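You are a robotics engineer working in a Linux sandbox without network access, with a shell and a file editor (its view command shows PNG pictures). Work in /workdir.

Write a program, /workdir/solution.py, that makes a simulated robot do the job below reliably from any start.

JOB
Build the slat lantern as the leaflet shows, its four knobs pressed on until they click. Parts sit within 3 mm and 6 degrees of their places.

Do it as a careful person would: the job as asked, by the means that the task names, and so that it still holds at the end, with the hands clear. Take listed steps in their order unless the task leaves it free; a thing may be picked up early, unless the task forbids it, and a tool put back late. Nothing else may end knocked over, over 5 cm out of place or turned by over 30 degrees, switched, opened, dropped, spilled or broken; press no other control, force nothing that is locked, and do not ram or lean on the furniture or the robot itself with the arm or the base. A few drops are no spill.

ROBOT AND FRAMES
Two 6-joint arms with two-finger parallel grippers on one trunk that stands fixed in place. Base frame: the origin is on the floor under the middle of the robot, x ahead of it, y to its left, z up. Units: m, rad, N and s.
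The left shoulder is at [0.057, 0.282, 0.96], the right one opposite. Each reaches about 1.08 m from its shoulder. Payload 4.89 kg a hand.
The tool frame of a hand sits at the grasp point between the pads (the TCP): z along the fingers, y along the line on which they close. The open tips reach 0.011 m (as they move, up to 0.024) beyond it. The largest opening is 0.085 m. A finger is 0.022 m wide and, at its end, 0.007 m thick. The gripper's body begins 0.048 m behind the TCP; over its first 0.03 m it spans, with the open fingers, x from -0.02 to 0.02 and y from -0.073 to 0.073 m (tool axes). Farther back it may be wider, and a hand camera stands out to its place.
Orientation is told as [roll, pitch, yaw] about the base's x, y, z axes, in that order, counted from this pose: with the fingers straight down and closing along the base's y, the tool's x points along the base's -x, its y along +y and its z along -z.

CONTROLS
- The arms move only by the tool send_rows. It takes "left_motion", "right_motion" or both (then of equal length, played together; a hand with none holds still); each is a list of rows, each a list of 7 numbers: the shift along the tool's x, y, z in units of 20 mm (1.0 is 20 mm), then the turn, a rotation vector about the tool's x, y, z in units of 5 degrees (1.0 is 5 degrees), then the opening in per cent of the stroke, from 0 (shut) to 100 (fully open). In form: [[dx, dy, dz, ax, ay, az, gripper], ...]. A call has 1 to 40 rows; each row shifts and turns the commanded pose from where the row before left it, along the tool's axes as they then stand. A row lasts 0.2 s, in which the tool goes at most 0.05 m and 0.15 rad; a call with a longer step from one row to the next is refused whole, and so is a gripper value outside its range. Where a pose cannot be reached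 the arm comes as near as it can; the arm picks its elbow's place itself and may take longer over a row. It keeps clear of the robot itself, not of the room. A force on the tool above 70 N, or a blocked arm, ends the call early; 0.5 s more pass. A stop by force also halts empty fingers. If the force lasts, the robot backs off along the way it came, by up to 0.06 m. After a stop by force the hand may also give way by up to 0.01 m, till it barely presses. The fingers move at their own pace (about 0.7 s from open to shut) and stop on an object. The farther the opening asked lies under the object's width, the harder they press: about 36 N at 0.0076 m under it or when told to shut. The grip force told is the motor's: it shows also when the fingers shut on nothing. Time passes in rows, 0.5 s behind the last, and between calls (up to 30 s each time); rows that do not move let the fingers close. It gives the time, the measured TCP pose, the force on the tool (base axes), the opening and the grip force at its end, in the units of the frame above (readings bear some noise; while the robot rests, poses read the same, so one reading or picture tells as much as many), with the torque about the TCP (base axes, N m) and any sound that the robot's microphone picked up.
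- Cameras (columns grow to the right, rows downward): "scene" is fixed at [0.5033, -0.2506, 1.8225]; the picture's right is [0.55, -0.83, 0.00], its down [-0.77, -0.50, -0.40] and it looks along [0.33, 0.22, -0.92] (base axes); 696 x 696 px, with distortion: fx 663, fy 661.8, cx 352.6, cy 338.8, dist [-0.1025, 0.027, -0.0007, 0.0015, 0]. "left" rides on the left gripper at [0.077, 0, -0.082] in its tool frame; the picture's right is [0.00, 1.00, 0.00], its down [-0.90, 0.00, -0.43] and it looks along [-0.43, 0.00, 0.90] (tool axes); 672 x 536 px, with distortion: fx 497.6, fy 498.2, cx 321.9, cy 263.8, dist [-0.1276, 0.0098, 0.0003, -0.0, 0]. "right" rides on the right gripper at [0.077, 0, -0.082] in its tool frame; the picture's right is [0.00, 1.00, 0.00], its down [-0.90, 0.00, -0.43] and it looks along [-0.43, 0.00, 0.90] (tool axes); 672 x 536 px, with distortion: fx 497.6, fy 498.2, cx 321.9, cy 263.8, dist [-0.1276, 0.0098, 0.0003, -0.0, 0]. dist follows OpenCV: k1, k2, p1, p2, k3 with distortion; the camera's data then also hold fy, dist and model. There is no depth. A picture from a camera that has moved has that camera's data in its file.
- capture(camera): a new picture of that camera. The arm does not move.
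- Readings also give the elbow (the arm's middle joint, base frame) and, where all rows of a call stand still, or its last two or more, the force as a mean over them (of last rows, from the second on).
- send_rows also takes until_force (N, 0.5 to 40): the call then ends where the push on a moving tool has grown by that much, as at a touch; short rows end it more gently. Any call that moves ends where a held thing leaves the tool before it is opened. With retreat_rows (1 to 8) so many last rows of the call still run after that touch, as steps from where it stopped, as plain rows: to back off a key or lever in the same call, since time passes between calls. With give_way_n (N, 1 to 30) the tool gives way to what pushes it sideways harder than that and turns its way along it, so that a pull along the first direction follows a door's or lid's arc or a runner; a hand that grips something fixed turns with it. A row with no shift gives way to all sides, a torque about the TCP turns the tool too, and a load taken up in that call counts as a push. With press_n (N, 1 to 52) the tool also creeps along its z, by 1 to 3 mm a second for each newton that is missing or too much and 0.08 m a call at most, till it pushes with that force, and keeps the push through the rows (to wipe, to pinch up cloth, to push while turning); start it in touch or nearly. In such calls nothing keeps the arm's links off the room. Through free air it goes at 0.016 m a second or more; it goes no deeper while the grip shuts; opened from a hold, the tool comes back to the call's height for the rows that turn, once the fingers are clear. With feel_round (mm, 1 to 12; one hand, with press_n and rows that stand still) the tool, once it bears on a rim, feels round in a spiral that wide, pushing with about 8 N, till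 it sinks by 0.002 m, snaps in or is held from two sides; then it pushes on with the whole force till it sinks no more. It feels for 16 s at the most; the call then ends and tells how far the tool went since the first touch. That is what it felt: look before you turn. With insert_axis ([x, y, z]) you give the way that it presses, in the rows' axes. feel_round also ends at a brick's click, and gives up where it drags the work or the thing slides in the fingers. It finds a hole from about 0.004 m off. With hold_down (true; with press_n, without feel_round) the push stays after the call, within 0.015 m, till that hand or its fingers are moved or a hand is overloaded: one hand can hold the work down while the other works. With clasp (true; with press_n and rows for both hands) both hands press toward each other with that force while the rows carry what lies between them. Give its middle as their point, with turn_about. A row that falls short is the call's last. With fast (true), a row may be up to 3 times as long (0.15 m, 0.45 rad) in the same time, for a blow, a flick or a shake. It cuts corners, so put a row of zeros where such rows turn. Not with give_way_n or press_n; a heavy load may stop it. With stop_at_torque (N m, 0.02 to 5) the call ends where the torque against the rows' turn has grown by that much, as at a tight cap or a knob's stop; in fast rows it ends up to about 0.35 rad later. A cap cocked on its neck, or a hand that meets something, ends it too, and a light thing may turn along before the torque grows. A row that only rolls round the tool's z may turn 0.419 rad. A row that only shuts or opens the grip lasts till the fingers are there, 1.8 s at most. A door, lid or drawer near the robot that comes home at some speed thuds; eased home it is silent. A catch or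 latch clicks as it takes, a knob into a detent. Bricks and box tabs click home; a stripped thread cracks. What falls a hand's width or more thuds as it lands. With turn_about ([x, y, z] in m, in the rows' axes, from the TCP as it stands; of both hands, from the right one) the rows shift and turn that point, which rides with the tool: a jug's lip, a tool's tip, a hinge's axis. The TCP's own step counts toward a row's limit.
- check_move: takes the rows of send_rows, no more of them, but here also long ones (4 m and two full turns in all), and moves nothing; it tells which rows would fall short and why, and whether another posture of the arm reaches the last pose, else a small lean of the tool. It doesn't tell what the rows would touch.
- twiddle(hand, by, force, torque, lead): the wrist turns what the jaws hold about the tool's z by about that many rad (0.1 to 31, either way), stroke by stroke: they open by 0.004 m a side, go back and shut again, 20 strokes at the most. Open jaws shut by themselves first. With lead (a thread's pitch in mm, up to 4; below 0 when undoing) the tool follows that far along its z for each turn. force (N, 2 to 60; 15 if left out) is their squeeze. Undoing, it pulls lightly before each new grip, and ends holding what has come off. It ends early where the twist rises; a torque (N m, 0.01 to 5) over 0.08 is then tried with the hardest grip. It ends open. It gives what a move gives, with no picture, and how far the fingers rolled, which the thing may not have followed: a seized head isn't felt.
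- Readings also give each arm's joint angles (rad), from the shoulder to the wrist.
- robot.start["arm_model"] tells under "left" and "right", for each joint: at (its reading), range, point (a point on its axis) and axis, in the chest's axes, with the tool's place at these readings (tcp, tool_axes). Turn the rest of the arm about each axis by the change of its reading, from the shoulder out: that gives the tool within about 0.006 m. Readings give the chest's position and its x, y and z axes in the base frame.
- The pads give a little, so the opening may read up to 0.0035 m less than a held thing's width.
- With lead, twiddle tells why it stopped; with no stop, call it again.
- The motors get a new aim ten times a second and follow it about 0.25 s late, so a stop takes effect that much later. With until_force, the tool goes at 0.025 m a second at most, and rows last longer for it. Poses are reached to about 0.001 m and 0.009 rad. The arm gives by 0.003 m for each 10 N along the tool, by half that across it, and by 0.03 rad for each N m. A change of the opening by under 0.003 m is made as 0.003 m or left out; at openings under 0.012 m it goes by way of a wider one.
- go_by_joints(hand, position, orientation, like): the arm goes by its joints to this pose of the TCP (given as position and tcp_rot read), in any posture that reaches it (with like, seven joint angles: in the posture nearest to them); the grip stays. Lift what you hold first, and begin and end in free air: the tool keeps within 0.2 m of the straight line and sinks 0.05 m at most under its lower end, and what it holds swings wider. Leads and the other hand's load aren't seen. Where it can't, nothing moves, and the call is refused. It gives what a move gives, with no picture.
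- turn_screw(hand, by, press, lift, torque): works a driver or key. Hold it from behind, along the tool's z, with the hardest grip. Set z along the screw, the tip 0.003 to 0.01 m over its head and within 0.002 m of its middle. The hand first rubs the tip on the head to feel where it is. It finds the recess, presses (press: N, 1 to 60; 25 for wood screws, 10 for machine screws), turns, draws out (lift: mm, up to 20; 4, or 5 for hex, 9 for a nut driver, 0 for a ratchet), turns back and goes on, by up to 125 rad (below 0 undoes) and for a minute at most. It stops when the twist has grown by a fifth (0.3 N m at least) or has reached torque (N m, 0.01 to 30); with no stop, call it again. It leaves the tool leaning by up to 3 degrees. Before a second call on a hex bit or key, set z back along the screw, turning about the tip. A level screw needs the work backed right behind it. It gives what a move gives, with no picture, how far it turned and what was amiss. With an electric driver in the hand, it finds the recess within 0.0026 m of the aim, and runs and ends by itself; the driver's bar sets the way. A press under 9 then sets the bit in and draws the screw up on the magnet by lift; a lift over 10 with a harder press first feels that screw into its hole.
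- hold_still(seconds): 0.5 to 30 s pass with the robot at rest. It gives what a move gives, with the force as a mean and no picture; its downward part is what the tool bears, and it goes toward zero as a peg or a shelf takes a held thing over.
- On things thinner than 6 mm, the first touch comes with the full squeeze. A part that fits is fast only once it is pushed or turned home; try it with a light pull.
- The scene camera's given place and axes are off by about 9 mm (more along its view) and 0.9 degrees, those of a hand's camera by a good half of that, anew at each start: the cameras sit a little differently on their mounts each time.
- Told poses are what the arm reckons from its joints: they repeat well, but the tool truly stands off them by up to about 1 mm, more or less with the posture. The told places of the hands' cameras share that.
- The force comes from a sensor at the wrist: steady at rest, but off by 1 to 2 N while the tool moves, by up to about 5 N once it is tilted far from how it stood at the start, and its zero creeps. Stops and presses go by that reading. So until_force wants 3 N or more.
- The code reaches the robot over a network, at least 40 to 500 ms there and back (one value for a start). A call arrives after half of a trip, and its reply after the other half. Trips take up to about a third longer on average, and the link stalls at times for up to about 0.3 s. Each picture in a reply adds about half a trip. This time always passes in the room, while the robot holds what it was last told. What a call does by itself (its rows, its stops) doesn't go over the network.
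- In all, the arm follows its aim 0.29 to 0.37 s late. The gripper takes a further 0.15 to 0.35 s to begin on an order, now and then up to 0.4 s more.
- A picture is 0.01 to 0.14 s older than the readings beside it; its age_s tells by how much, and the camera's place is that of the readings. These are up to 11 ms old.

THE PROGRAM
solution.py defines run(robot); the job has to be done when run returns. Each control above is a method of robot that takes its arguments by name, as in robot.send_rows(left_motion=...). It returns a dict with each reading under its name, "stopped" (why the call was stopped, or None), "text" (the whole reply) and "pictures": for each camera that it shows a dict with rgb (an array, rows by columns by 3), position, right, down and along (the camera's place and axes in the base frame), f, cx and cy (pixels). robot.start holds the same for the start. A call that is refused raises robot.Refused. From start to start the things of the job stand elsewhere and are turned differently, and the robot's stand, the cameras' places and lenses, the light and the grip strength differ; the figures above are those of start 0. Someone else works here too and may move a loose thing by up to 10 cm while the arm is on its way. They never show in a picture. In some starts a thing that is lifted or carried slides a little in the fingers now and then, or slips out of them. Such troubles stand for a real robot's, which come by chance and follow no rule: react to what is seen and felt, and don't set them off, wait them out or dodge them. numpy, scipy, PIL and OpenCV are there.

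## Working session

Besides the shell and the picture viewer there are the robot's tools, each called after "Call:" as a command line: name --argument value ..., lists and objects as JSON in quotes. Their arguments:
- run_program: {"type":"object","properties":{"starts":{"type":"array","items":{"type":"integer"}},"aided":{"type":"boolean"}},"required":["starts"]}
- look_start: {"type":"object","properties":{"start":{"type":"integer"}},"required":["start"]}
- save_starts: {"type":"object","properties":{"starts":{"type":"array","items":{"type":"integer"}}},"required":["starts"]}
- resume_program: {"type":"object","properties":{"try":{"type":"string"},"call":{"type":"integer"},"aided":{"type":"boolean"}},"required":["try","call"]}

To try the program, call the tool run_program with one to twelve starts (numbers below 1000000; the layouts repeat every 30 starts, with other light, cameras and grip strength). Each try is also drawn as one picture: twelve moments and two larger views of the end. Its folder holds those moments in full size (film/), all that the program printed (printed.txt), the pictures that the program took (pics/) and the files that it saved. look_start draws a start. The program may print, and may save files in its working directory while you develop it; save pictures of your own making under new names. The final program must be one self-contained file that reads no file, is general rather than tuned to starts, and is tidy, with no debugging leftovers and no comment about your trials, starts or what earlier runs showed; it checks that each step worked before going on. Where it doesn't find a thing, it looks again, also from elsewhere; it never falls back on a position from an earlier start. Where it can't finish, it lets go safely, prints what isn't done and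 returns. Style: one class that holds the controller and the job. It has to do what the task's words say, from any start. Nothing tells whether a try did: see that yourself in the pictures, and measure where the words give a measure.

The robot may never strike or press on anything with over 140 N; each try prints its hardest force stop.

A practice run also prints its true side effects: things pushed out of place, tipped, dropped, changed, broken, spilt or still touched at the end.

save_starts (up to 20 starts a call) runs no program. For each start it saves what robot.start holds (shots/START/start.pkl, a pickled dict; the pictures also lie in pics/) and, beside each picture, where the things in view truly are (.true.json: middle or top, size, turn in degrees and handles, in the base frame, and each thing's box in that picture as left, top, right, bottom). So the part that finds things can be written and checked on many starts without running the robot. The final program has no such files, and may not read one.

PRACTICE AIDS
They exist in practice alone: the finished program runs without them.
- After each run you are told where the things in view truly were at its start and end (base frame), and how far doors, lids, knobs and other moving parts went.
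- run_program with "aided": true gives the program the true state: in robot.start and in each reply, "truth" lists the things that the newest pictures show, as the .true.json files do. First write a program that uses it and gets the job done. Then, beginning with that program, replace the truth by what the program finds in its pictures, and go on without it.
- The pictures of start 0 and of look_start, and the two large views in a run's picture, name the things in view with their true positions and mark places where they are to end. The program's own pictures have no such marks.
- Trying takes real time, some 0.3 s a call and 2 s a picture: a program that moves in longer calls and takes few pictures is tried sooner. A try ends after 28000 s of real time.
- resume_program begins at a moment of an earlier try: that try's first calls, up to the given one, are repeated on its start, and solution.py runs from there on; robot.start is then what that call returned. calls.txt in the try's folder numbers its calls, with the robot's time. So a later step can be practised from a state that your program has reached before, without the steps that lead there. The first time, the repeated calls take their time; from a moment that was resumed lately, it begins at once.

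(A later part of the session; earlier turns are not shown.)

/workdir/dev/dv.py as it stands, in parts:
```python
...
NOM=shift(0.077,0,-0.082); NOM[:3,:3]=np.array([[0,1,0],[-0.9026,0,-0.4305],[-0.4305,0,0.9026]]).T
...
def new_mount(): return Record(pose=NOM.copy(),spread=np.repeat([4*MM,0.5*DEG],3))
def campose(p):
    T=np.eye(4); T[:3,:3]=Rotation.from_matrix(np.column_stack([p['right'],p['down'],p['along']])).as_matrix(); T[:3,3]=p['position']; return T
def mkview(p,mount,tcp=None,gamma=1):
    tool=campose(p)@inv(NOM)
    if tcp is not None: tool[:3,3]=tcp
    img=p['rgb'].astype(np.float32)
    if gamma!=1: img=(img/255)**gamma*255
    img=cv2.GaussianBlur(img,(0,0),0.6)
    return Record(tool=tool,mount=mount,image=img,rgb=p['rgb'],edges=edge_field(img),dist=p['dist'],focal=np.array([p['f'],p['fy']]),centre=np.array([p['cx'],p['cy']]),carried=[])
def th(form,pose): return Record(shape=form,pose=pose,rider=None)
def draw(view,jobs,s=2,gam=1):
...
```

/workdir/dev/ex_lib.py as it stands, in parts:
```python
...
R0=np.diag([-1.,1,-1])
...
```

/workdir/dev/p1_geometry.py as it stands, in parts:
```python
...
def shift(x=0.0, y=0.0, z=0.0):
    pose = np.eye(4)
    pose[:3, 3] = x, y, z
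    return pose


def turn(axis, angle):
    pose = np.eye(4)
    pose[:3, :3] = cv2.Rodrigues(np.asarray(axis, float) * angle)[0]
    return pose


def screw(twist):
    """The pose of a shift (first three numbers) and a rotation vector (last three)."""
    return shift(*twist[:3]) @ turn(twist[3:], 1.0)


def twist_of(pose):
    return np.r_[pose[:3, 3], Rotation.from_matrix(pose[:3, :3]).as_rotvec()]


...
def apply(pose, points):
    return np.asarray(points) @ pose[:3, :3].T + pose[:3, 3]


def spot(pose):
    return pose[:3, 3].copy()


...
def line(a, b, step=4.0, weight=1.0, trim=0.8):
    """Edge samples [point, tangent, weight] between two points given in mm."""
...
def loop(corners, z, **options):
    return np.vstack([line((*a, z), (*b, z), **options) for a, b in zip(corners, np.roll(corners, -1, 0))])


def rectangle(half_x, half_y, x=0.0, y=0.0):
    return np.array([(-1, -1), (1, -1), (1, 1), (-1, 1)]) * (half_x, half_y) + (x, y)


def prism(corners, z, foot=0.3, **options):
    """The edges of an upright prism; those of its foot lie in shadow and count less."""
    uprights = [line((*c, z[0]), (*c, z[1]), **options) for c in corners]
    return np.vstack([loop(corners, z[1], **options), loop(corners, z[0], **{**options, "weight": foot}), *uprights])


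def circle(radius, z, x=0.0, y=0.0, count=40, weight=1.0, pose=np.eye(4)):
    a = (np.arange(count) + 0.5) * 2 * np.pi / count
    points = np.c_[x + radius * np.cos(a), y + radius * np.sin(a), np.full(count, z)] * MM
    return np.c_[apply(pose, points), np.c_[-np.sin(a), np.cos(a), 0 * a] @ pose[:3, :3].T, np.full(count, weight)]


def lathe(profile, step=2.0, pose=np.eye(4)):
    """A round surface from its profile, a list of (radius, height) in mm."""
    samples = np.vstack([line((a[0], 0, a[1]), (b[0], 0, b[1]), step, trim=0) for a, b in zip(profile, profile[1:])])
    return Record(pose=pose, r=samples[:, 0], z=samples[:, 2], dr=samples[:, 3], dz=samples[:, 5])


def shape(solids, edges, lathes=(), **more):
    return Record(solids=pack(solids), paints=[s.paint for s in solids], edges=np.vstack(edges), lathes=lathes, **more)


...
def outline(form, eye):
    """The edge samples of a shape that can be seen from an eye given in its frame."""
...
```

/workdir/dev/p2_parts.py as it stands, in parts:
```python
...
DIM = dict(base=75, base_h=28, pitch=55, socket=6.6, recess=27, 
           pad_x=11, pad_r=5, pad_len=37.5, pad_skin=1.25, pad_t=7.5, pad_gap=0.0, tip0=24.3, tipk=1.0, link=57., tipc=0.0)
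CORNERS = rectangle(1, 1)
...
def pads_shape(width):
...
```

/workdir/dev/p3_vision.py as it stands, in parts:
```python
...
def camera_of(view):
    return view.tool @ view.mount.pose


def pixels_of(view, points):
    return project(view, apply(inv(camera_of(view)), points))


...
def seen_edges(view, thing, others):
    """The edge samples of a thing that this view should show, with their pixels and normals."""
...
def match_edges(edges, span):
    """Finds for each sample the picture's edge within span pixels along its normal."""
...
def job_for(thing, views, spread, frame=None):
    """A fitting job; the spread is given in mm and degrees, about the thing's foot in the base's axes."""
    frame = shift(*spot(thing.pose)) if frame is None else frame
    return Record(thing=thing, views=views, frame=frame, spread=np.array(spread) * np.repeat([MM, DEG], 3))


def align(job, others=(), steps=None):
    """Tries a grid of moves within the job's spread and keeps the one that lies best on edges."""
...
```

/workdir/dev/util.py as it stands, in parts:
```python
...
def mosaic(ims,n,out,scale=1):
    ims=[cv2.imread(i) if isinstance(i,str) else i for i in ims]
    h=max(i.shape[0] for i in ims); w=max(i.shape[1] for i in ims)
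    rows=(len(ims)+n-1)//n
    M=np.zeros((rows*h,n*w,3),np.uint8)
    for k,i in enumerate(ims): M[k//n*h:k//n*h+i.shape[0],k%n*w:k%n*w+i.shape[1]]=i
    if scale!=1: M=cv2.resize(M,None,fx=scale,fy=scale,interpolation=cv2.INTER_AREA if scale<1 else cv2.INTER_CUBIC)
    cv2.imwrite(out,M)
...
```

View /workdir/tmp/a.png

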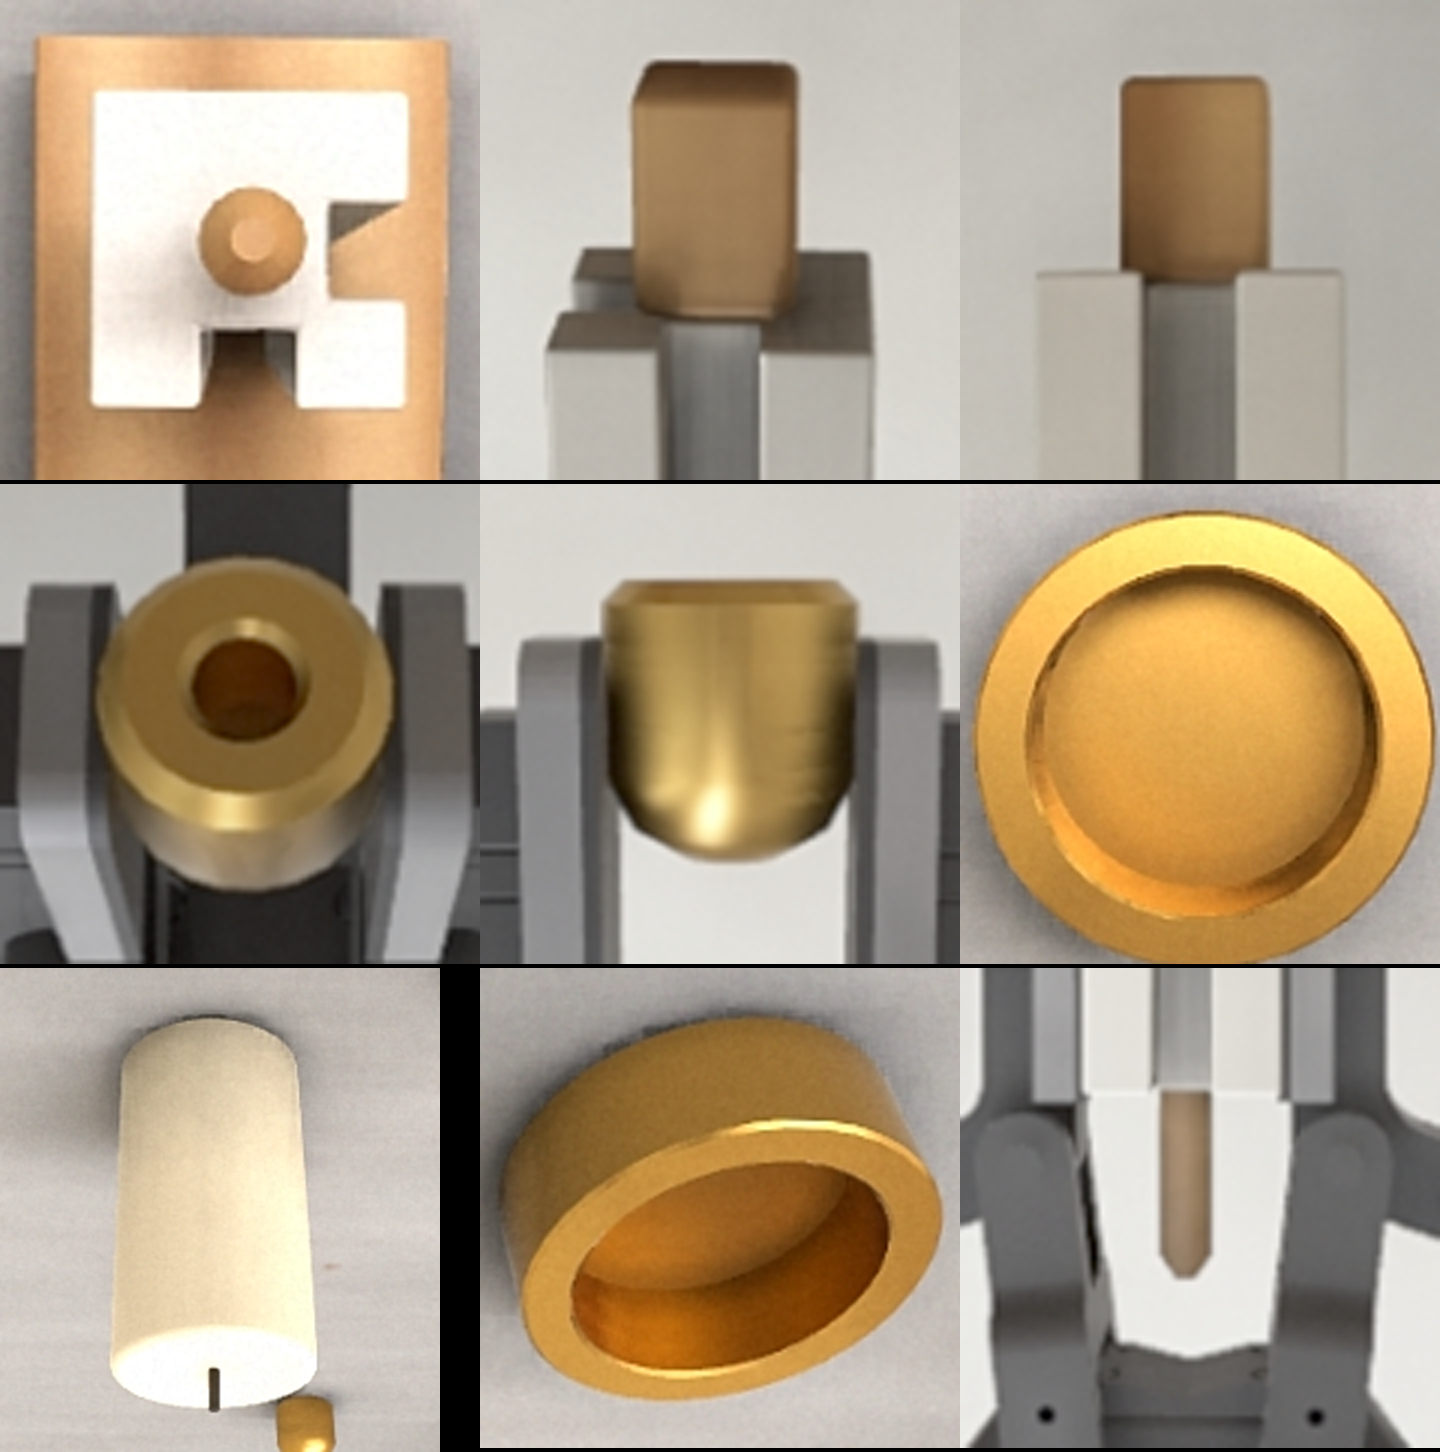

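View /workdir/tmp/b.png

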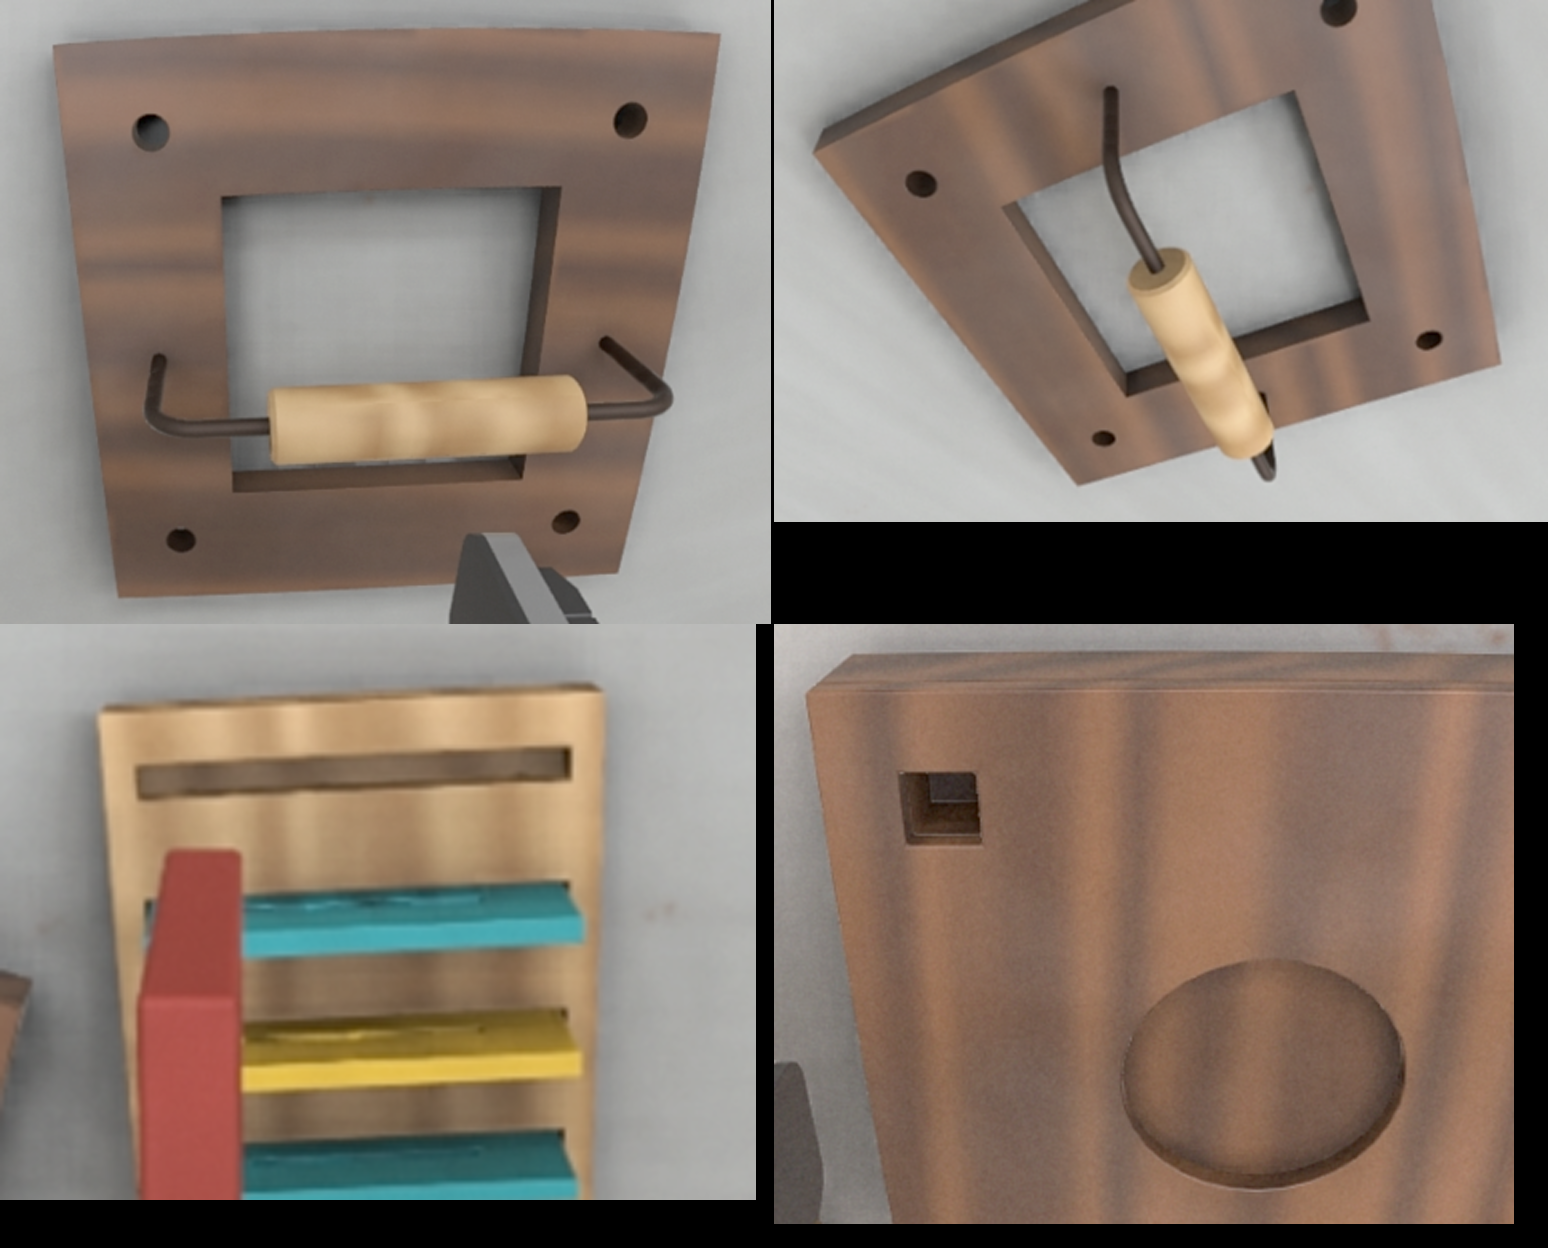

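```bash
cd /workdir/dev; cat >> p2_parts.py <<'E'

DIM.update(post=12,post_h=120,groove=3.8,groove_at=6,tenon=5.7,tenon_h=16,pin=3.5,pin_h=26,pin_tip=1.3,pin_cone=3.5,
  slat_l=48.5,slat_t=3,slat_h=39,slit_l=27.5,slit_h=2.5,
  frame=75,frame_h=12,window=38,hole=4.5,hpitch=55,grip_r=8,grip_l=30,grip_z=60,wire=55,
  knob=11,knob_h=24,knob_c=2,knob_s=16,knob_r1=9,knob_z1=20.5,knob_r2=4.5,knob_z2=23.2,
  dish=26,dish_in=20,dish_h=20,dish_floor=4,candle=19,candle_h=62,wick=8,
  prack_l=115,prack_w=23,prack_h=25,ppitch=62,srack_l=140,srack_w=56,srack_h=16,spitch=31,slot_l=49.5,slot_t=4,slot_z=6)

def post_shape(paint, grooves):
    D=DIM; p,h,g,b=D['post'],D['post_h'],D['groove'],D['groove_at']
    corners = [(-p, -p), (p, -p), (p, -g), (b, -g), (b, g), (p, g), (p, p)]
    solids = [box((-p, b), (-p, b), (0, h), paint), box((b, p), (-p, -g), (0, h), paint), box((b, p), (g, p), (0, h), paint)]
    if grooves == 2:
        corners += [(g, p), (g, b), (-g, b), (-g, p)]
        solids += [box((-p, -g), (b, p), (0, h), paint), box((g, b), (b, p), (0, h), paint)]
    else:
        solids += [box((-p, b), (b, p), (0, h), paint)]
    corners = np.array(corners + [(-p, p)])
    top=h+D['pin_h']
    solids += [box((-D['tenon'], D['tenon']), (-D['tenon'], D['tenon']), (-D['tenon_h'], 0), "beech"), rod(D['pin'], (h, top-D['pin_cone']), "beech")]
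    edges = [loop(corners, h, step=1.2,trim=0.6), loop(corners, 0, step=1.2, weight=0.5,trim=0.6),
             *[line((*c, 0), (*c, h), weight=1 if np.abs(c).min() == p else 0.4) for c in corners],
             prism(rectangle(D['tenon'], D['tenon']), (0,-D['tenon_h']), foot=0, step=2,weight=0.5), circle(D['pin'], h, count=16,weight=0.5)]
    return shape(solids, edges, [lathe([(D['pin'], h), (D['pin'], top-D['pin_cone']), (D['pin_tip'], top)],1.3)])

def slat_shape(paint):
    D=DIM; l,t,h=D['slat_l'],D['slat_t'],D['slat_h']
    c=rectangle(l,t)
    edges=[line((-l,s*t,z),(l,s*t,z),3) for s in(-1,1) for z in(0,h)]+[line((s*l,-t,z),(s*l,t,z),0.6) for s in(-1,1) for z in(0,h)]+[line((*k,0),(*k,h),2.5) for k in c]
    return shape([box((-l,l),(-t,t),(0,h),paint)],edges)

def frame_shape():
    D=DIM; f,h,w=D['frame'],D['frame_h'],D['window']
    along = shift(z=D['grip_z'] * MM) @ turn(Y, 90 * DEG)
    solids = [box(x, y, (0, h), "walnut") for x, y in (((-f, f), (-f, -w)), ((-f, f), (w, f)), ((-f, -w), (-w, w)), ((w, f), (-w, w)))]
    solids += [rod(D['grip_r'], (-D['grip_l'], D['grip_l']), "beech", along), rod(2, (-D['wire'], D['wire']), None, along),
               *[rod(2, (h, D['grip_z']), None, shift(side * D['wire'] * MM)) for side in (-1, 1)]]
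    edges = [prism(rectangle(f, f), (0, h), step=5), prism(rectangle(w, w), (0, h), step=5),
             *[circle(D['hole'], h, *c, count=24) for c in CORNERS * D['hpitch']],
             *[circle(D['grip_r'], side * D['grip_l'], count=16, pose=along,weight=0.5) for side in (-1, 1)]]
    return shape(solids, edges, [lathe([(D['grip_r'], -D['grip_l']), (D['grip_r'], D['grip_l'])], 3, along)])

def knob_shape():
    D=DIM; r=D['knob']
    profile=[(r-D['knob_c'],0),(r,D['knob_c']),(r,D['knob_s']),(D['knob_r1'],D['knob_z1']),(D['knob_r2'],D['knob_z2']),(0.5,D['knob_h'])]
    return shape([rod(r,(D['knob_c'],D['knob_s']),"brass"),rod(D['knob_r1'],(D['knob_s'],D['knob_z1']),"brass")],
                 [circle(r,D['knob_c']),circle(r-D['knob_c'],0)],[lathe(profile,1.2)])

def dish_shape():
    D=DIM
    return shape([rod(D['dish'],(0,D['dish_h']),"brass")],[circle(D['dish'],D['dish_h'],count=50),circle(D['dish_in'],D['dish_h']),circle(D['dish'],0,weight=0.5)],[lathe([(D['dish'],0),(D['dish'],D['dish_h'])])])

def candle_shape():
    D=DIM; r,h=D['candle'],D['candle_h']
    return shape([rod(r,(0,h),"wax"),rod(0.7,(h,h+D['wick']))],[circle(r,h),circle(r,0,weight=0.5)],[lathe([(r,0),(r,h)],3)])

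def post_rack_shape():
    D=DIM; l,w,h=D['prack_l'],D['prack_w'],D['prack_h']
    return shape([box((-l,l),(-w,w),(0,h),"beech")],[prism(rectangle(l,w),(0,h))])

def slat_rack_shape():
    D=DIM; l,w,h=D['srack_l'],D['srack_w'],D['srack_h']
    return shape([box((-l,l),(-w,w),(0,h),"beech")],[prism(rectangle(l,w),(0,h)),*[loop(rectangle(D['slot_t'],D['slot_l'],k*D['spitch']),h,step=8,weight=0.3) for k in range(-4,5)]])
E
cat >> dv.py <<'E'

def dimfit(items,names,mounts,others=(),spans=(3,2,1.5,1.5),prior=3.0,verbose=True):
    """items: records with make (shape fn), thing, views, spread(6, mm/deg); tool-fixed things have .inhand. Joint fit with numeric Jacobians."""
    starts=[it.thing.pose for it in items]; ms=[m.pose for m in mounts]; d0={n:DIM[n] for n in names}
    sp=np.concatenate([np.array(it.spread)*np.repeat([MM,DEG],3) for it in items]+[m.spread for m in mounts]+[np.full(len(names),prior)])
    x=np.zeros(len(sp)); ni=6*len(items); nm=ni+6*len(mounts)
    def setx(x,shapes=True):
        for k,n in enumerate(names): DIM[n]=d0[n]+x[nm+k]
        for k,it in enumerate(items):
            f=shift(*spot(starts[k])); it.thing.pose=f@screw(x[6*k:6*k+6])@inv(f)@starts[k]
            if shapes: it.thing.shape=it.make()
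        for k,m in enumerate(mounts): m.pose=ms[k]@screw(x[ni+6*k:ni+6*k+6])
    from scipy.spatial import cKDTree
    for span in spans:
        setx(x); M=[]
        for k,it in enumerate(items):
            it.edges=[]
            for v in it.views:
                e=seen_edges(v,it.thing,getattr(it,'others',others))
                if len(e.points): match_edges(e,span); M.append((k,e)); it.edges.append(e); e.eye=apply(inv(it.thing.pose),spot(camera_of(v)))
        def res(pts): return [((e.found-pixels_of(e.view,apply(items[k].thing.pose,p)))*e.normals).sum(1) for (k,e),p in zip(M,pts)]
        P0=[e.points for k,e in M]; R0=res(P0); r0=np.concatenate(R0)
        for (k,e),r in zip(M,R0): e.miss=r
        w=np.concatenate([e.weight*e.trust for k,e in M])/(1+(r0/(0.3*span))**2)**2
        J=np.zeros((len(r0),len(x)))
        for i in np.nonzero(sp)[0]:
            y=x.copy(); h=1e-3 if i>=nm else 1e-6; y[i]+=h; setx(y,i>=nm); P=P0
            if i>=nm:
                P=[]
                for k,e in M:
                    o=outline(items[k].thing.shape,e.eye)[:,:3]; d,j=cKDTree(o).query(e.points); P.append(np.where((d<2e-5)[:,None],o[j],e.points))
            J[:,i]=-(np.concatenate(res(P))-r0)/h
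        f=sp>0; N=J.T@(J*w[:,None])+np.diag(1/np.where(f,sp,1)**2); b=J.T@(w*r0)-x/np.where(f,sp,1)**2
        C=np.linalg.inv(N[np.ix_(f,f)]); x[f]+=C@b[f]
    setx(x); sd=np.zeros(len(x)); sd[f]=np.sqrt(np.diag(C))
    if verbose:
        print(' '.join('%s=%.2f(%.2f)'%(n,DIM[n],sd[nm+k]) for k,n in enumerate(names)))
        print('rms %.2f inl %.2f'%(np.sqrt((w*r0**2).sum()/w.sum()),(np.abs(r0)<1).mean()))
    return x
def item(make,pose,views,spread,**k): return Record(make=make,thing=th(make(),pose),views=views,spread=spread,**k)
def mstr(m): return '%s %s'%((spot(m.pose)-spot(NOM))*1e3,twist_of(inv(NOM)@m.pose)[3:]/DEG)
def ident(v): 
    w=Record(**v.__dict__); w.tool=np.eye(4); return w
E
cat > t3.py <<'E'
from dv import *
BT={0:(.777,-.062,-17),10:(.776,-.046,-118),24:(.768,-.028,5),1:(.755,.034,-106),9:(.776,-.038,140),14:(.81,-.059,-84)}
G=float(sys.argv[1]) if len(sys.argv)>1 else 1
items=[];mounts=[];pads=[]
for st in BT:
    log=pickle.load(open(f'../runs/006_start{st}/log.pkl','rb'))
    for h in('left','right'):
        m=new_mount()
        fv=[(r[h+'_grip_width']*1e3,ident(mkview(p,m,gamma=G))) for hh,tag,r,p in log if hh==h and tag=='finger']
        # coarse: move pads, convert to mount
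        j=job_for(th(pads_shape(fv[0][0]),np.eye(4)),[fv[0][1]],(12,12,18,0,0,0)); align(j)
        j.spread=j.spread*.25; align(j)
        m.pose=inv(j.thing.pose)@m.pose
        js=[job_for(th(pads_shape(w),np.eye(4)),[v],(0,)*6) for w,v in fv]
        fit(js,mount=m,spans=(6,4,3,2))
        a=mstr(m),[round(j.support,2) for j in js]
        vs=[mkview(p,m,gamma=G) for hh,tag,r,p in log if hh==h and tag=='base']
        b=item(base_shape,shift(*BT[st][:2],0.74)@turn(Z,BT[st][2]*DEG),vs,(5,5,3,.3,.3,2))
        j=job_for(b.thing,vs,b.spread)
        fit([j],mount=m,spans=(14,10,7,5,3,2,1.5,1.5))
        print(st,h,*a,'|',mstr(m),round(j.support,2),[w for w,v in fv])
        items.append(b); mounts.append(m); pads+=[item(lambda w=w:pads_shape(w),np.eye(4),[v],(0,)*6) for w,v in fv]
pickle.dump([m.pose for m in mounts],open('../tmp/mounts.pkl','wb'))
dimfit(items,['base','base_h','pitch','socket','recess'],mounts)
dimfit(pads,['pad_x','pad_r','pad_len','pad_skin','pad_t','pad_gap','tip0','link','tipc'],[],spans=(8,6,4,3,3,2,2))
mosaic([draw(p.views[0],[p],3,.6)[850:1608,:] for p in pads[:3]],1,'../tmp/a.png',0.7)
E
time python t3.py
```

```text
0 left [ -0.04   3.22 -10.56] [-0.4   0.47 -0.3 ] [np.float64(0.81), np.float64(0.53), np.float64(0.42)] | [ 2.19  5.4  -6.66] [-0.72  0.21  0.03] 0.96 [85.1, 51.3, 17.2]
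0 right [-1.87 -2.05 -2.77] [-0.01  0.04 -0.09] [np.float64(0.77), np.float64(0.52), np.float64(0.31)] | [-1.   -2.78  0.91] [-0.09  0.09  0.07] 0.97 [85.1, 51.3, 17.2]
10 left [-2.26  1.88  0.68] [-0.16  0.15 -0.22] [np.float64(0.76), np.float64(0.55), np.float64(0.3)] | [-0.97  3.37  5.95] [-0.41  0.09 -0.16] 0.97 [85.2, 51.3, 17.1]
10 right [  1.58   0.08 -15.54] [-0.02  0.24  0.18] [np.float64(0.82), np.float64(0.52), np.float64(0.3)] | [  2.85  -0.28 -12.01] [-0.14  0.23  0.33] 0.96 [85.2, 51.3, 17.1]
24 left [  6.45   5.13 -15.27] [-0.59  0.32 -0.11] [np.float64(0.72), np.float64(0.44), np.float64(0.45)] | [  7.79   7.35 -12.2 ] [-0.08 -0.02  0.25] 0.93 [85.3, 51.1, 17.3]
24 right [-2.   -7.76 -2.12] [-0.01  0.61 -0.28] [np.float64(0.36), np.float64(0.35), np.float64(0.24)] | [-0.63 -5.26  4.35] [-0.75 -0.46  0.31] 0.97 [85.3, 51.1, 17.3]
1 left [  6.55   5.97 -14.11] [-1.01 -0.11  0.83] [np.float64(0.71), np.float64(0.41), np.float64(0.37)] | [ 7.49  6.09 -9.6 ] [-0.65  0.37  0.51] 0.98 [85.3, 51.2, 17.2]
1 right [ 0.82  1.98 -6.92] [ 0.24 -0.05 -0.31] [np.float64(0.42), np.float64(0.37), np.float64(0.18)] | [ 1.03  0.44 -0.79] [ 0.06  0.03 -0.71] 0.96 [85.3, 51.2, 17.2]
9 left [ 2.34  0.8  -7.8 ] [-0.45 -0.36  0.27] [np.float64(0.63), np.float64(0.46), np.float64(0.43)] | [ 4.13  1.03 -3.86] [-0.19  0.05 -0.09] 0.98 [85.3, 51.2, 17.2]
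9 right [-2.39  2.75  8.34] [ 0.14  0.28 -0.52] [np.float64(0.62), np.float64(0.41), np.float64(0.46)] | [-1.6   3.68 12.78] [ 0.1  -0.22  0.14] 0.97 [85.3, 51.2, 17.2]
14 left [-1.64  2.04  4.  ] [-0.47  0.13  0.11] [np.float64(0.66), np.float64(0.48), np.float64(0.39)] | [-0.68  2.16  6.82] [-0.4   0.36  0.16] 0.94 [85.3, 51.3, 17.3]
14 right [  4.93  -1.71 -15.71] [0.03 0.32 0.19] [np.float64(0.81), np.float64(0.49), np.float64(0.44)] | [  5.35  -2.36 -10.97] [-0.27  0.31  0.2 ] 0.97 [85.3, 51.3, 17.3]
base=74.60(0.03) base_h=28.02(0.84) pitch=54.98(0.02) socket=6.44(0.01) recess=26.86(0.04)
rms 0.34 inl 0.61
pad_x=11.07(0.04) pad_r=4.78(0.30) pad_len=37.15(0.21) pad_skin=1.41(0.03) pad_t=7.48(0.03) pad_gap=-0.21(0.02) tip0=24.08(0.24) link=55.17(1.20) tipc=0.98(0.61)
rms 0.41 inl 0.52
real	0m11.320s
user	0m14.987s
sys	0m1.286s
```

View /workdir/tmp/a.png

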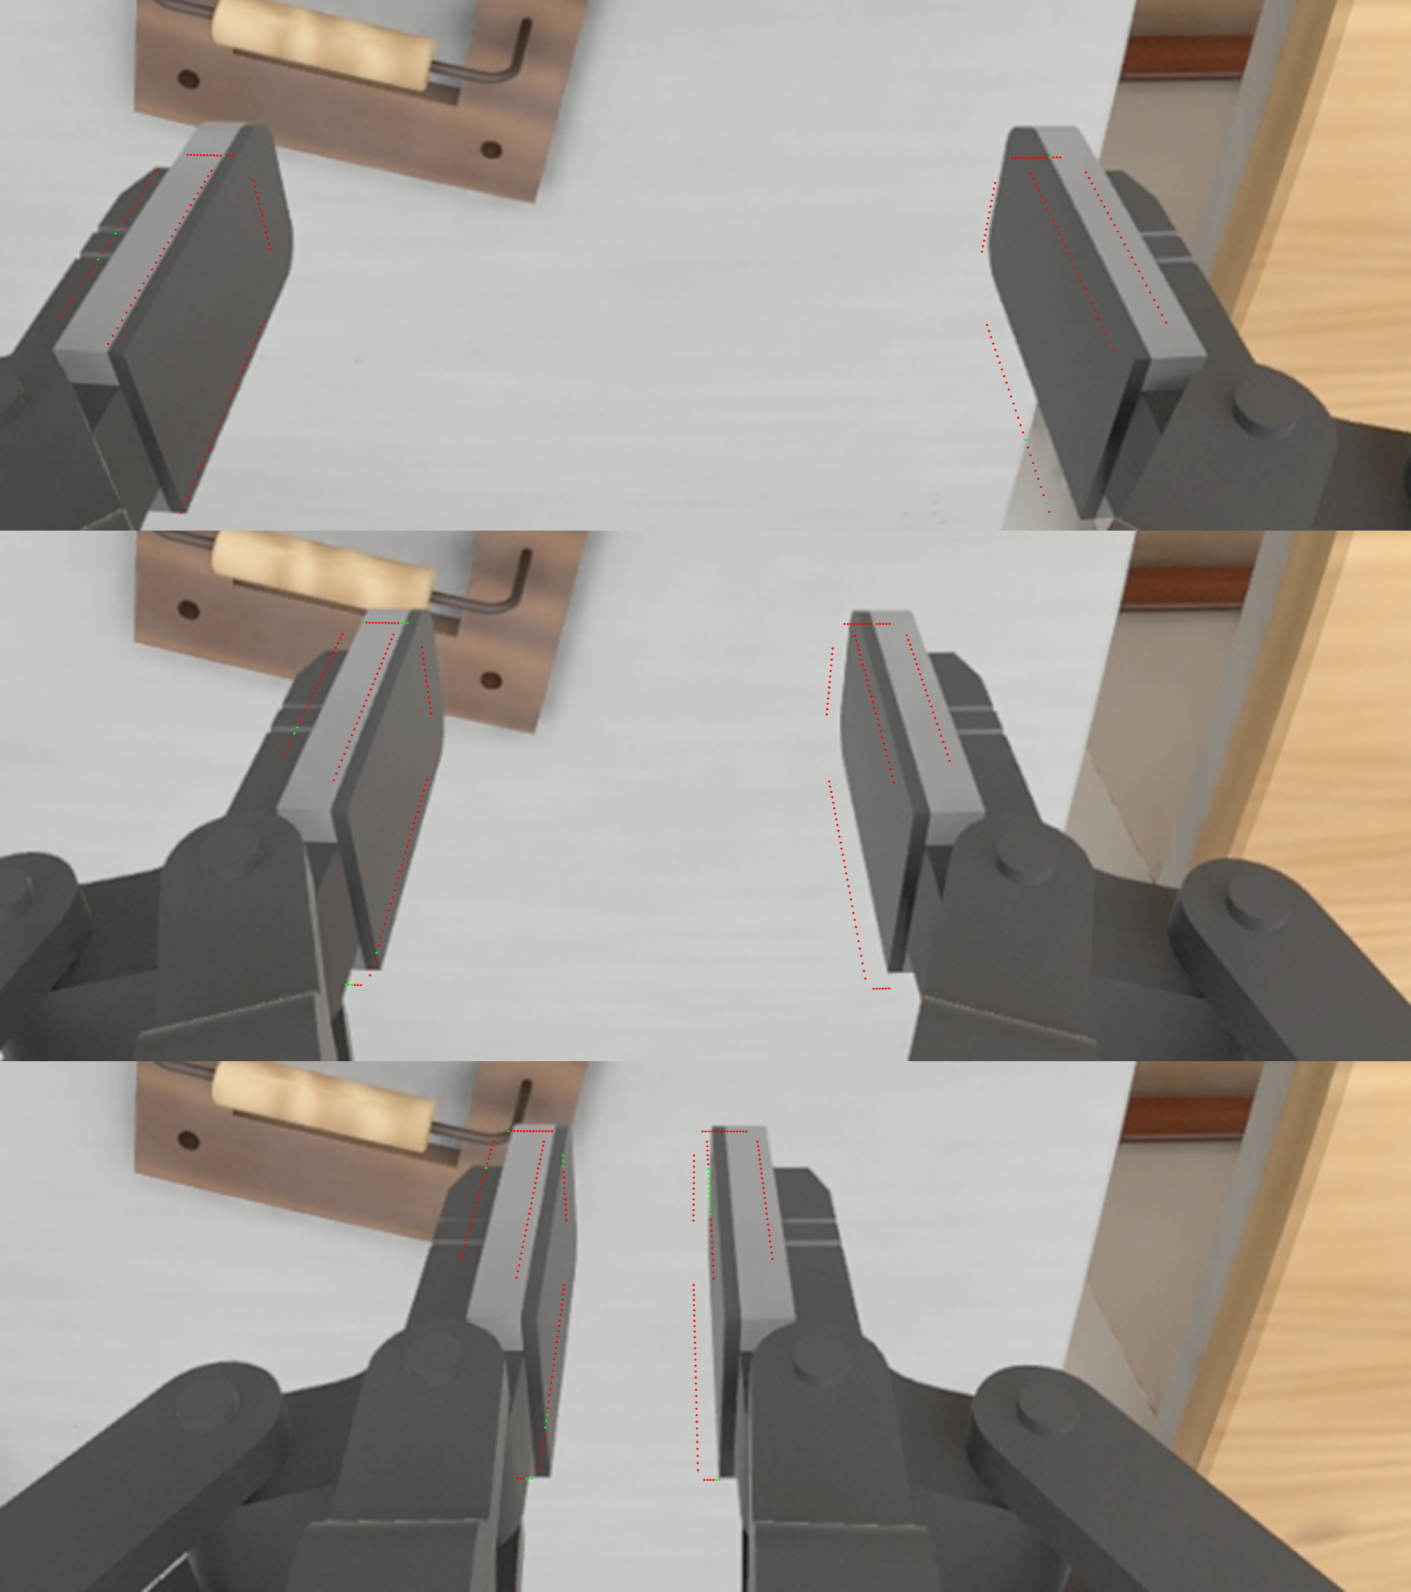

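```bash
cd /workdir/dev; cat >> dv.py <<'E'
def toolpose(r,h):
    T=shift(*r[h+'_position']); T[:3,:3]=Rotation.from_euler('xyz',r[h+'_tcp_rot']).as_matrix()@np.diag([-1.,1,-1]); return T
E
cat > t4.py <<'E'
from dv import *
for st in (0,10):
    log=pickle.load(open(f'../runs/006_start{st}/log.pkl','rb'))
    for hh,tag,r,p in log:
        T=toolpose(r,hh); M=inv(T)@campose(p); d=twist_of(inv(NOM)@M)
        print(st,hh,tag,np.array(r[hh+'_position']),np.array(r[hh+'_tcp_rot'])/DEG//1,'tool',(spot(M)-spot(NOM))*1e3,'base',T[:3,:3]@(spot(M)-spot(NOM))*1e3,d[3:]/DEG)
for st in (0,1,2,3,30,31):
    s=pickle.load(open(f'../shots/{st}/start.pkl','rb'))
    for hh in('left','right'):
        M=inv(toolpose(s,hh))@campose(s['pictures'][hh]); print(st,hh,(spot(M)-spot(NOM))*1e3,twist_of(inv(NOM)@M)[3:]/DEG)
E
python t4.py
```

```text
0 left survey [0.66 0.45 1.15] [0. 0. 0.] tool [-1.  -1.5  0.7] base [ 1.  -1.5 -0.7] [-0.    0.03 -0.12]
0 left survey [0.66 0.15 1.15] [0. 0. 0.] tool [-0.8 -1.1  0.8] base [ 0.8 -1.1 -0.8] [-0.03 -0.02 -0.12]
0 left base [ 0.77 -0.06  0.97] [0. 0. 0.] tool [-0.9 -0.9  0.5] base [ 0.9 -0.9 -0.5] [-0.01 -0.03 -0.14]
0 left base [0.78 0.01 0.99] [0. 0. 0.] tool [-0.8 -1.   1. ] base [ 0.8 -1.  -1. ] [-0.03 -0.02 -0.1 ]
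0 left base [ 0.62 -0.01  1.  ] [  0. -25. -20.] tool [-0.97 -1.21  0.9 ] base [ 0.78 -1.56 -0.41] [ 0.01  0.05 -0.12]
0 left base [ 0.78 -0.04  0.97] [  0.   0. -90.] tool [-0.5 -1.3  0.6] base [-1.3 -0.5 -0.6] [-0.05 -0.   -0.12]
0 left base [ 0.75 -0.11  0.96] [ 0. -1. 59.] tool [-0.66 -1.16  0.77] base [ 1.34 -0.01 -0.77] [ 0.02  0.06 -0.06]
0 left base [ 0.74 -0.1   0.96] [ -8.  12. 144.] tool [-0.56 -1.18  0.88] base [ 0.42  1.27 -0.82] [0.   0.09 0.02]
0 left finger [0.8  0.5  0.97] [ 0.  0. -1.] tool [-0.74 -1.29  0.85] base [ 0.74 -1.29 -0.85] [-0.02 -0.01 -0.16]
0 left finger [0.8  0.5  0.97] [0. 0. 0.] tool [-0.74 -0.94  0.85] base [ 0.74 -0.94 -0.85] [-0.01 -0.06 -0.07]
0 left finger [0.8  0.5  0.97] [0. 0. 0.] tool [-0.74 -0.94  0.85] base [ 0.74 -0.94 -0.85] [-0.01 -0.06 -0.07]
0 right survey [ 0.66 -0.38  1.15] [0. 0. 0.] tool [-0.   0.5  1.1] base [ 0.   0.5 -1.1] [ 0.01  0.   -0.09]
0 right survey [ 0.66 -0.12  1.15] [0. 0. 0.] tool [-0.  -0.2  1.3] base [ 0.  -0.2 -1.3] [ 0.01  0.02 -0.08]
0 right base [ 0.77 -0.06  0.97] [0. 0. 0.] tool [0.  0.2 1.1] base [-0.   0.2 -1.1] [ 0.03  0.02 -0.1 ]
0 right base [0.69 0.05 1.03] [0. 0. 0.] tool [-0.2  0.3  1.3] base [ 0.2  0.3 -1.3] [ 0.02 -0.   -0.1 ]
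0 right base [ 0.78 -0.14  0.99] [0. 0. 0.] tool [0.1 0.7 1.2] base [-0.1  0.7 -1.2] [ 0.04  0.   -0.1 ]
0 right base [ 0.62 -0.12  1.  ] [  0. -26.  20.] tool [-0.7   0.4   1.32] base [ 0.98  0.79 -0.9 ] [ 0.09  0.05 -0.05]
0 right base [ 0.78 -0.09  0.97] [ 0. -1. 89.] tool [0.06 0.48 1.17] base [-0.48 -0.05 -1.17] [ 0.03 -0.01 -0.04]
0 right base [ 0.75 -0.02  0.96] [ -1.  -1. -60.] tool [-0.07  0.25  1.17] base [ 0.25  0.06 -1.17] [-0.05  0.08 -0.12]
0 right base [ 0.74 -0.03  0.96] [   7.   13. -154.] tool [-0.08  0.1   1.23] base [ 0.3  -0.13 -1.19] [-0.06  0.04 -0.07]
0 right finger [ 0.8  -0.42  0.97] [0. 0. 0.] tool [-0.1   0.66  1.29] base [ 0.09  0.66 -1.28] [-0.01 -0.05 -0.06]
0 right finger [ 0.8  -0.42  0.97] [0. 0. 0.] tool [-0.1   0.56  1.29] base [ 0.09  0.56 -1.28] [-0.01 -0.05 -0.06]
0 right finger [ 0.8  -0.42  0.97] [0. 0. 0.] tool [-0.1   0.56  1.29] base [ 0.09  0.56 -1.28] [-0.01 -0.05 -0.06]
10 left survey [0.66 0.45 1.15] [0. 0. 0.] tool [-0.74 -1.4   0.65] base [ 0.74 -1.4  -0.65] [-0.15 -0.    0.  ]
10 left survey [0.66 0.15 1.15] [0. 0. 0.] tool [-1.  -1.2  0.7] base [ 1.  -1.2 -0.7] [-0.04  0.    0.01]
10 left base [ 0.77 -0.05  0.97] [0. 0. 0.] tool [-0.74 -1.    0.85] base [ 0.74 -1.   -0.85] [-0.15  0.01  0.01]
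10 left base [0.78 0.03 0.99] [0. 0. 0.] tool [-0.6 -1.4  0.8] base [ 0.6 -1.4 -0.8] [-0.04 -0.01  0.01]
10 left base [0.62 0.01 1.  ] [  0. -25. -20.] tool [-0.84 -0.84  0.95] base [ 0.8  -1.19 -0.51] [-0.    0.01  0.  ]
10 left base [ 0.78 -0.02  0.97] [  0.   0. -91.] tool [-0.6  -1.52  0.4 ] base [-1.52 -0.6  -0.4 ] [0.06 0.17 0.02]
10 left base [ 0.75 -0.09  0.96] [ 0. -1. 59.] tool [-0.83 -1.38  0.82] base [ 1.61  0.03 -0.82] [-0.08 -0.02 -0.08]
10 left base [ 0.73 -0.08  0.96] [ -8.  12. 145.] tool [-0.99 -1.49  0.71] base [ 0.17  1.79 -0.71] [ 0.06 -0.05 -0.08]
10 left finger [0.8  0.5  0.97] [-1.  0.  0.] tool [-0.69 -1.16  0.58] base [ 0.69 -1.16 -0.58] [-0.08  0.05  0.07]
10 left finger [0.8  0.5  0.97] [0. 0. 0.] tool [-0.69 -1.    0.68] base [ 0.69 -0.99 -0.68] [-0.09 -0.05  0.01]
10 left finger [0.8  0.5  0.97] [0. 0. 0.] tool [-0.69 -1.    0.68] base [ 0.69 -0.99 -0.68] [-0.08 -0.05  0.01]
10 right survey [ 0.66 -0.38  1.15] [0. 0. 0.] tool [0.4 0.5 1.1] base [-0.4  0.5 -1.1] [-0.08  0.02  0.  ]
10 right survey [ 0.66 -0.12  1.15] [0. 0. 0.] tool [-0.1  0.3  1.1] base [ 0.1  0.3 -1.1] [-0.06 -0.   -0.01]
10 right base [ 0.77 -0.05  0.97] [0. 0. 0.] tool [-0.3  0.3  1.5] base [ 0.3  0.3 -1.5] [-0.06 -0.01  0.01]
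10 right base [0.69 0.07 1.03] [0. 0. 0.] tool [-0.1  0.1  1.3] base [ 0.1  0.1 -1.3] [-0.07  0.01 -0.03]
10 right base [ 0.78 -0.12  0.99] [0. 0. 0.] tool [-0.1  0.3  1.1] base [ 0.1  0.3 -1.1] [-0.07  0.   -0.02]
10 right base [ 0.62 -0.1   1.  ] [  0. -26.  19.] tool [-0.31  0.39  1.48] base [ 0.71  0.68 -1.21] [-0.04 -0.06 -0.05]
10 right base [ 0.78 -0.07  0.97] [ 0.  0. 89.] tool [0.06 0.37 1.05] base [-0.37 -0.06 -1.05] [-0.03 -0.07 -0.05]
10 right base [ 0.75 -0.    0.96] [ -1.   0. -60.] tool [-0.07  0.12  1.2 ] base [ 0.14 -0.   -1.2 ] [-0.03  0.1  -0.05]
10 right base [ 0.73 -0.01  0.96] [   7.   13. -153.] tool [0.07 0.11 1.71] base [ 0.55 -0.07 -1.62] [ 0.01  0.03 -0.09]
10 right finger [ 0.8  -0.42  0.97] [ 0.  0. -1.] tool [-0.2   0.27  1.3 ] base [ 0.2   0.27 -1.3 ] [-0.1   0.04 -0.03]
10 right finger [ 0.8  -0.42  0.97] [ 0.  0. -1.] tool [-0.2   0.27  1.3 ] base [ 0.2   0.27 -1.3 ] [-0.1   0.03 -0.02]
10 right finger [ 0.8  -0.42  0.97] [ 0.  0. -1.] tool [-0.2   0.27  1.3 ] base [ 0.2   0.27 -1.3 ] [-0.1   0.03 -0.02]
0 left [-0.6 -1.4  0.5] [-0.01 -0.02 -0.12]
0 right [-0.1  0.4  1.2] [ 0.01 -0.01 -0.09]
1 left [-1.  -1.2  0.5] [-0.01 -0.05 -0.03]
1 right [-0.1  0.3  1.1] [ 0.03 -0.04  0.01]
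2 left [-0.86 -1.06  0.75] [-0.03  0.05  0.04]
2 right [-0.3   0.35  1.1 ] [-0.03  0.    0.  ]
3 left [-1.06 -1.1   0.55] [ 0.01 -0.1  -0.02]
3 right [-0.   0.4  1.4] [-0.05 -0.07 -0.05]
30 left [-0.8 -1.4  1. ] [0.01 0.02 0.02]
30 right [0.1 0.3 1.2] [-0.05  0.02  0.06]
31 left [-0.6 -1.1  0.7] [ 0.02 -0.04  0.01]
31 right [-0.3  0.7  1.2] [ 0.05 -0.02 -0.02]
```

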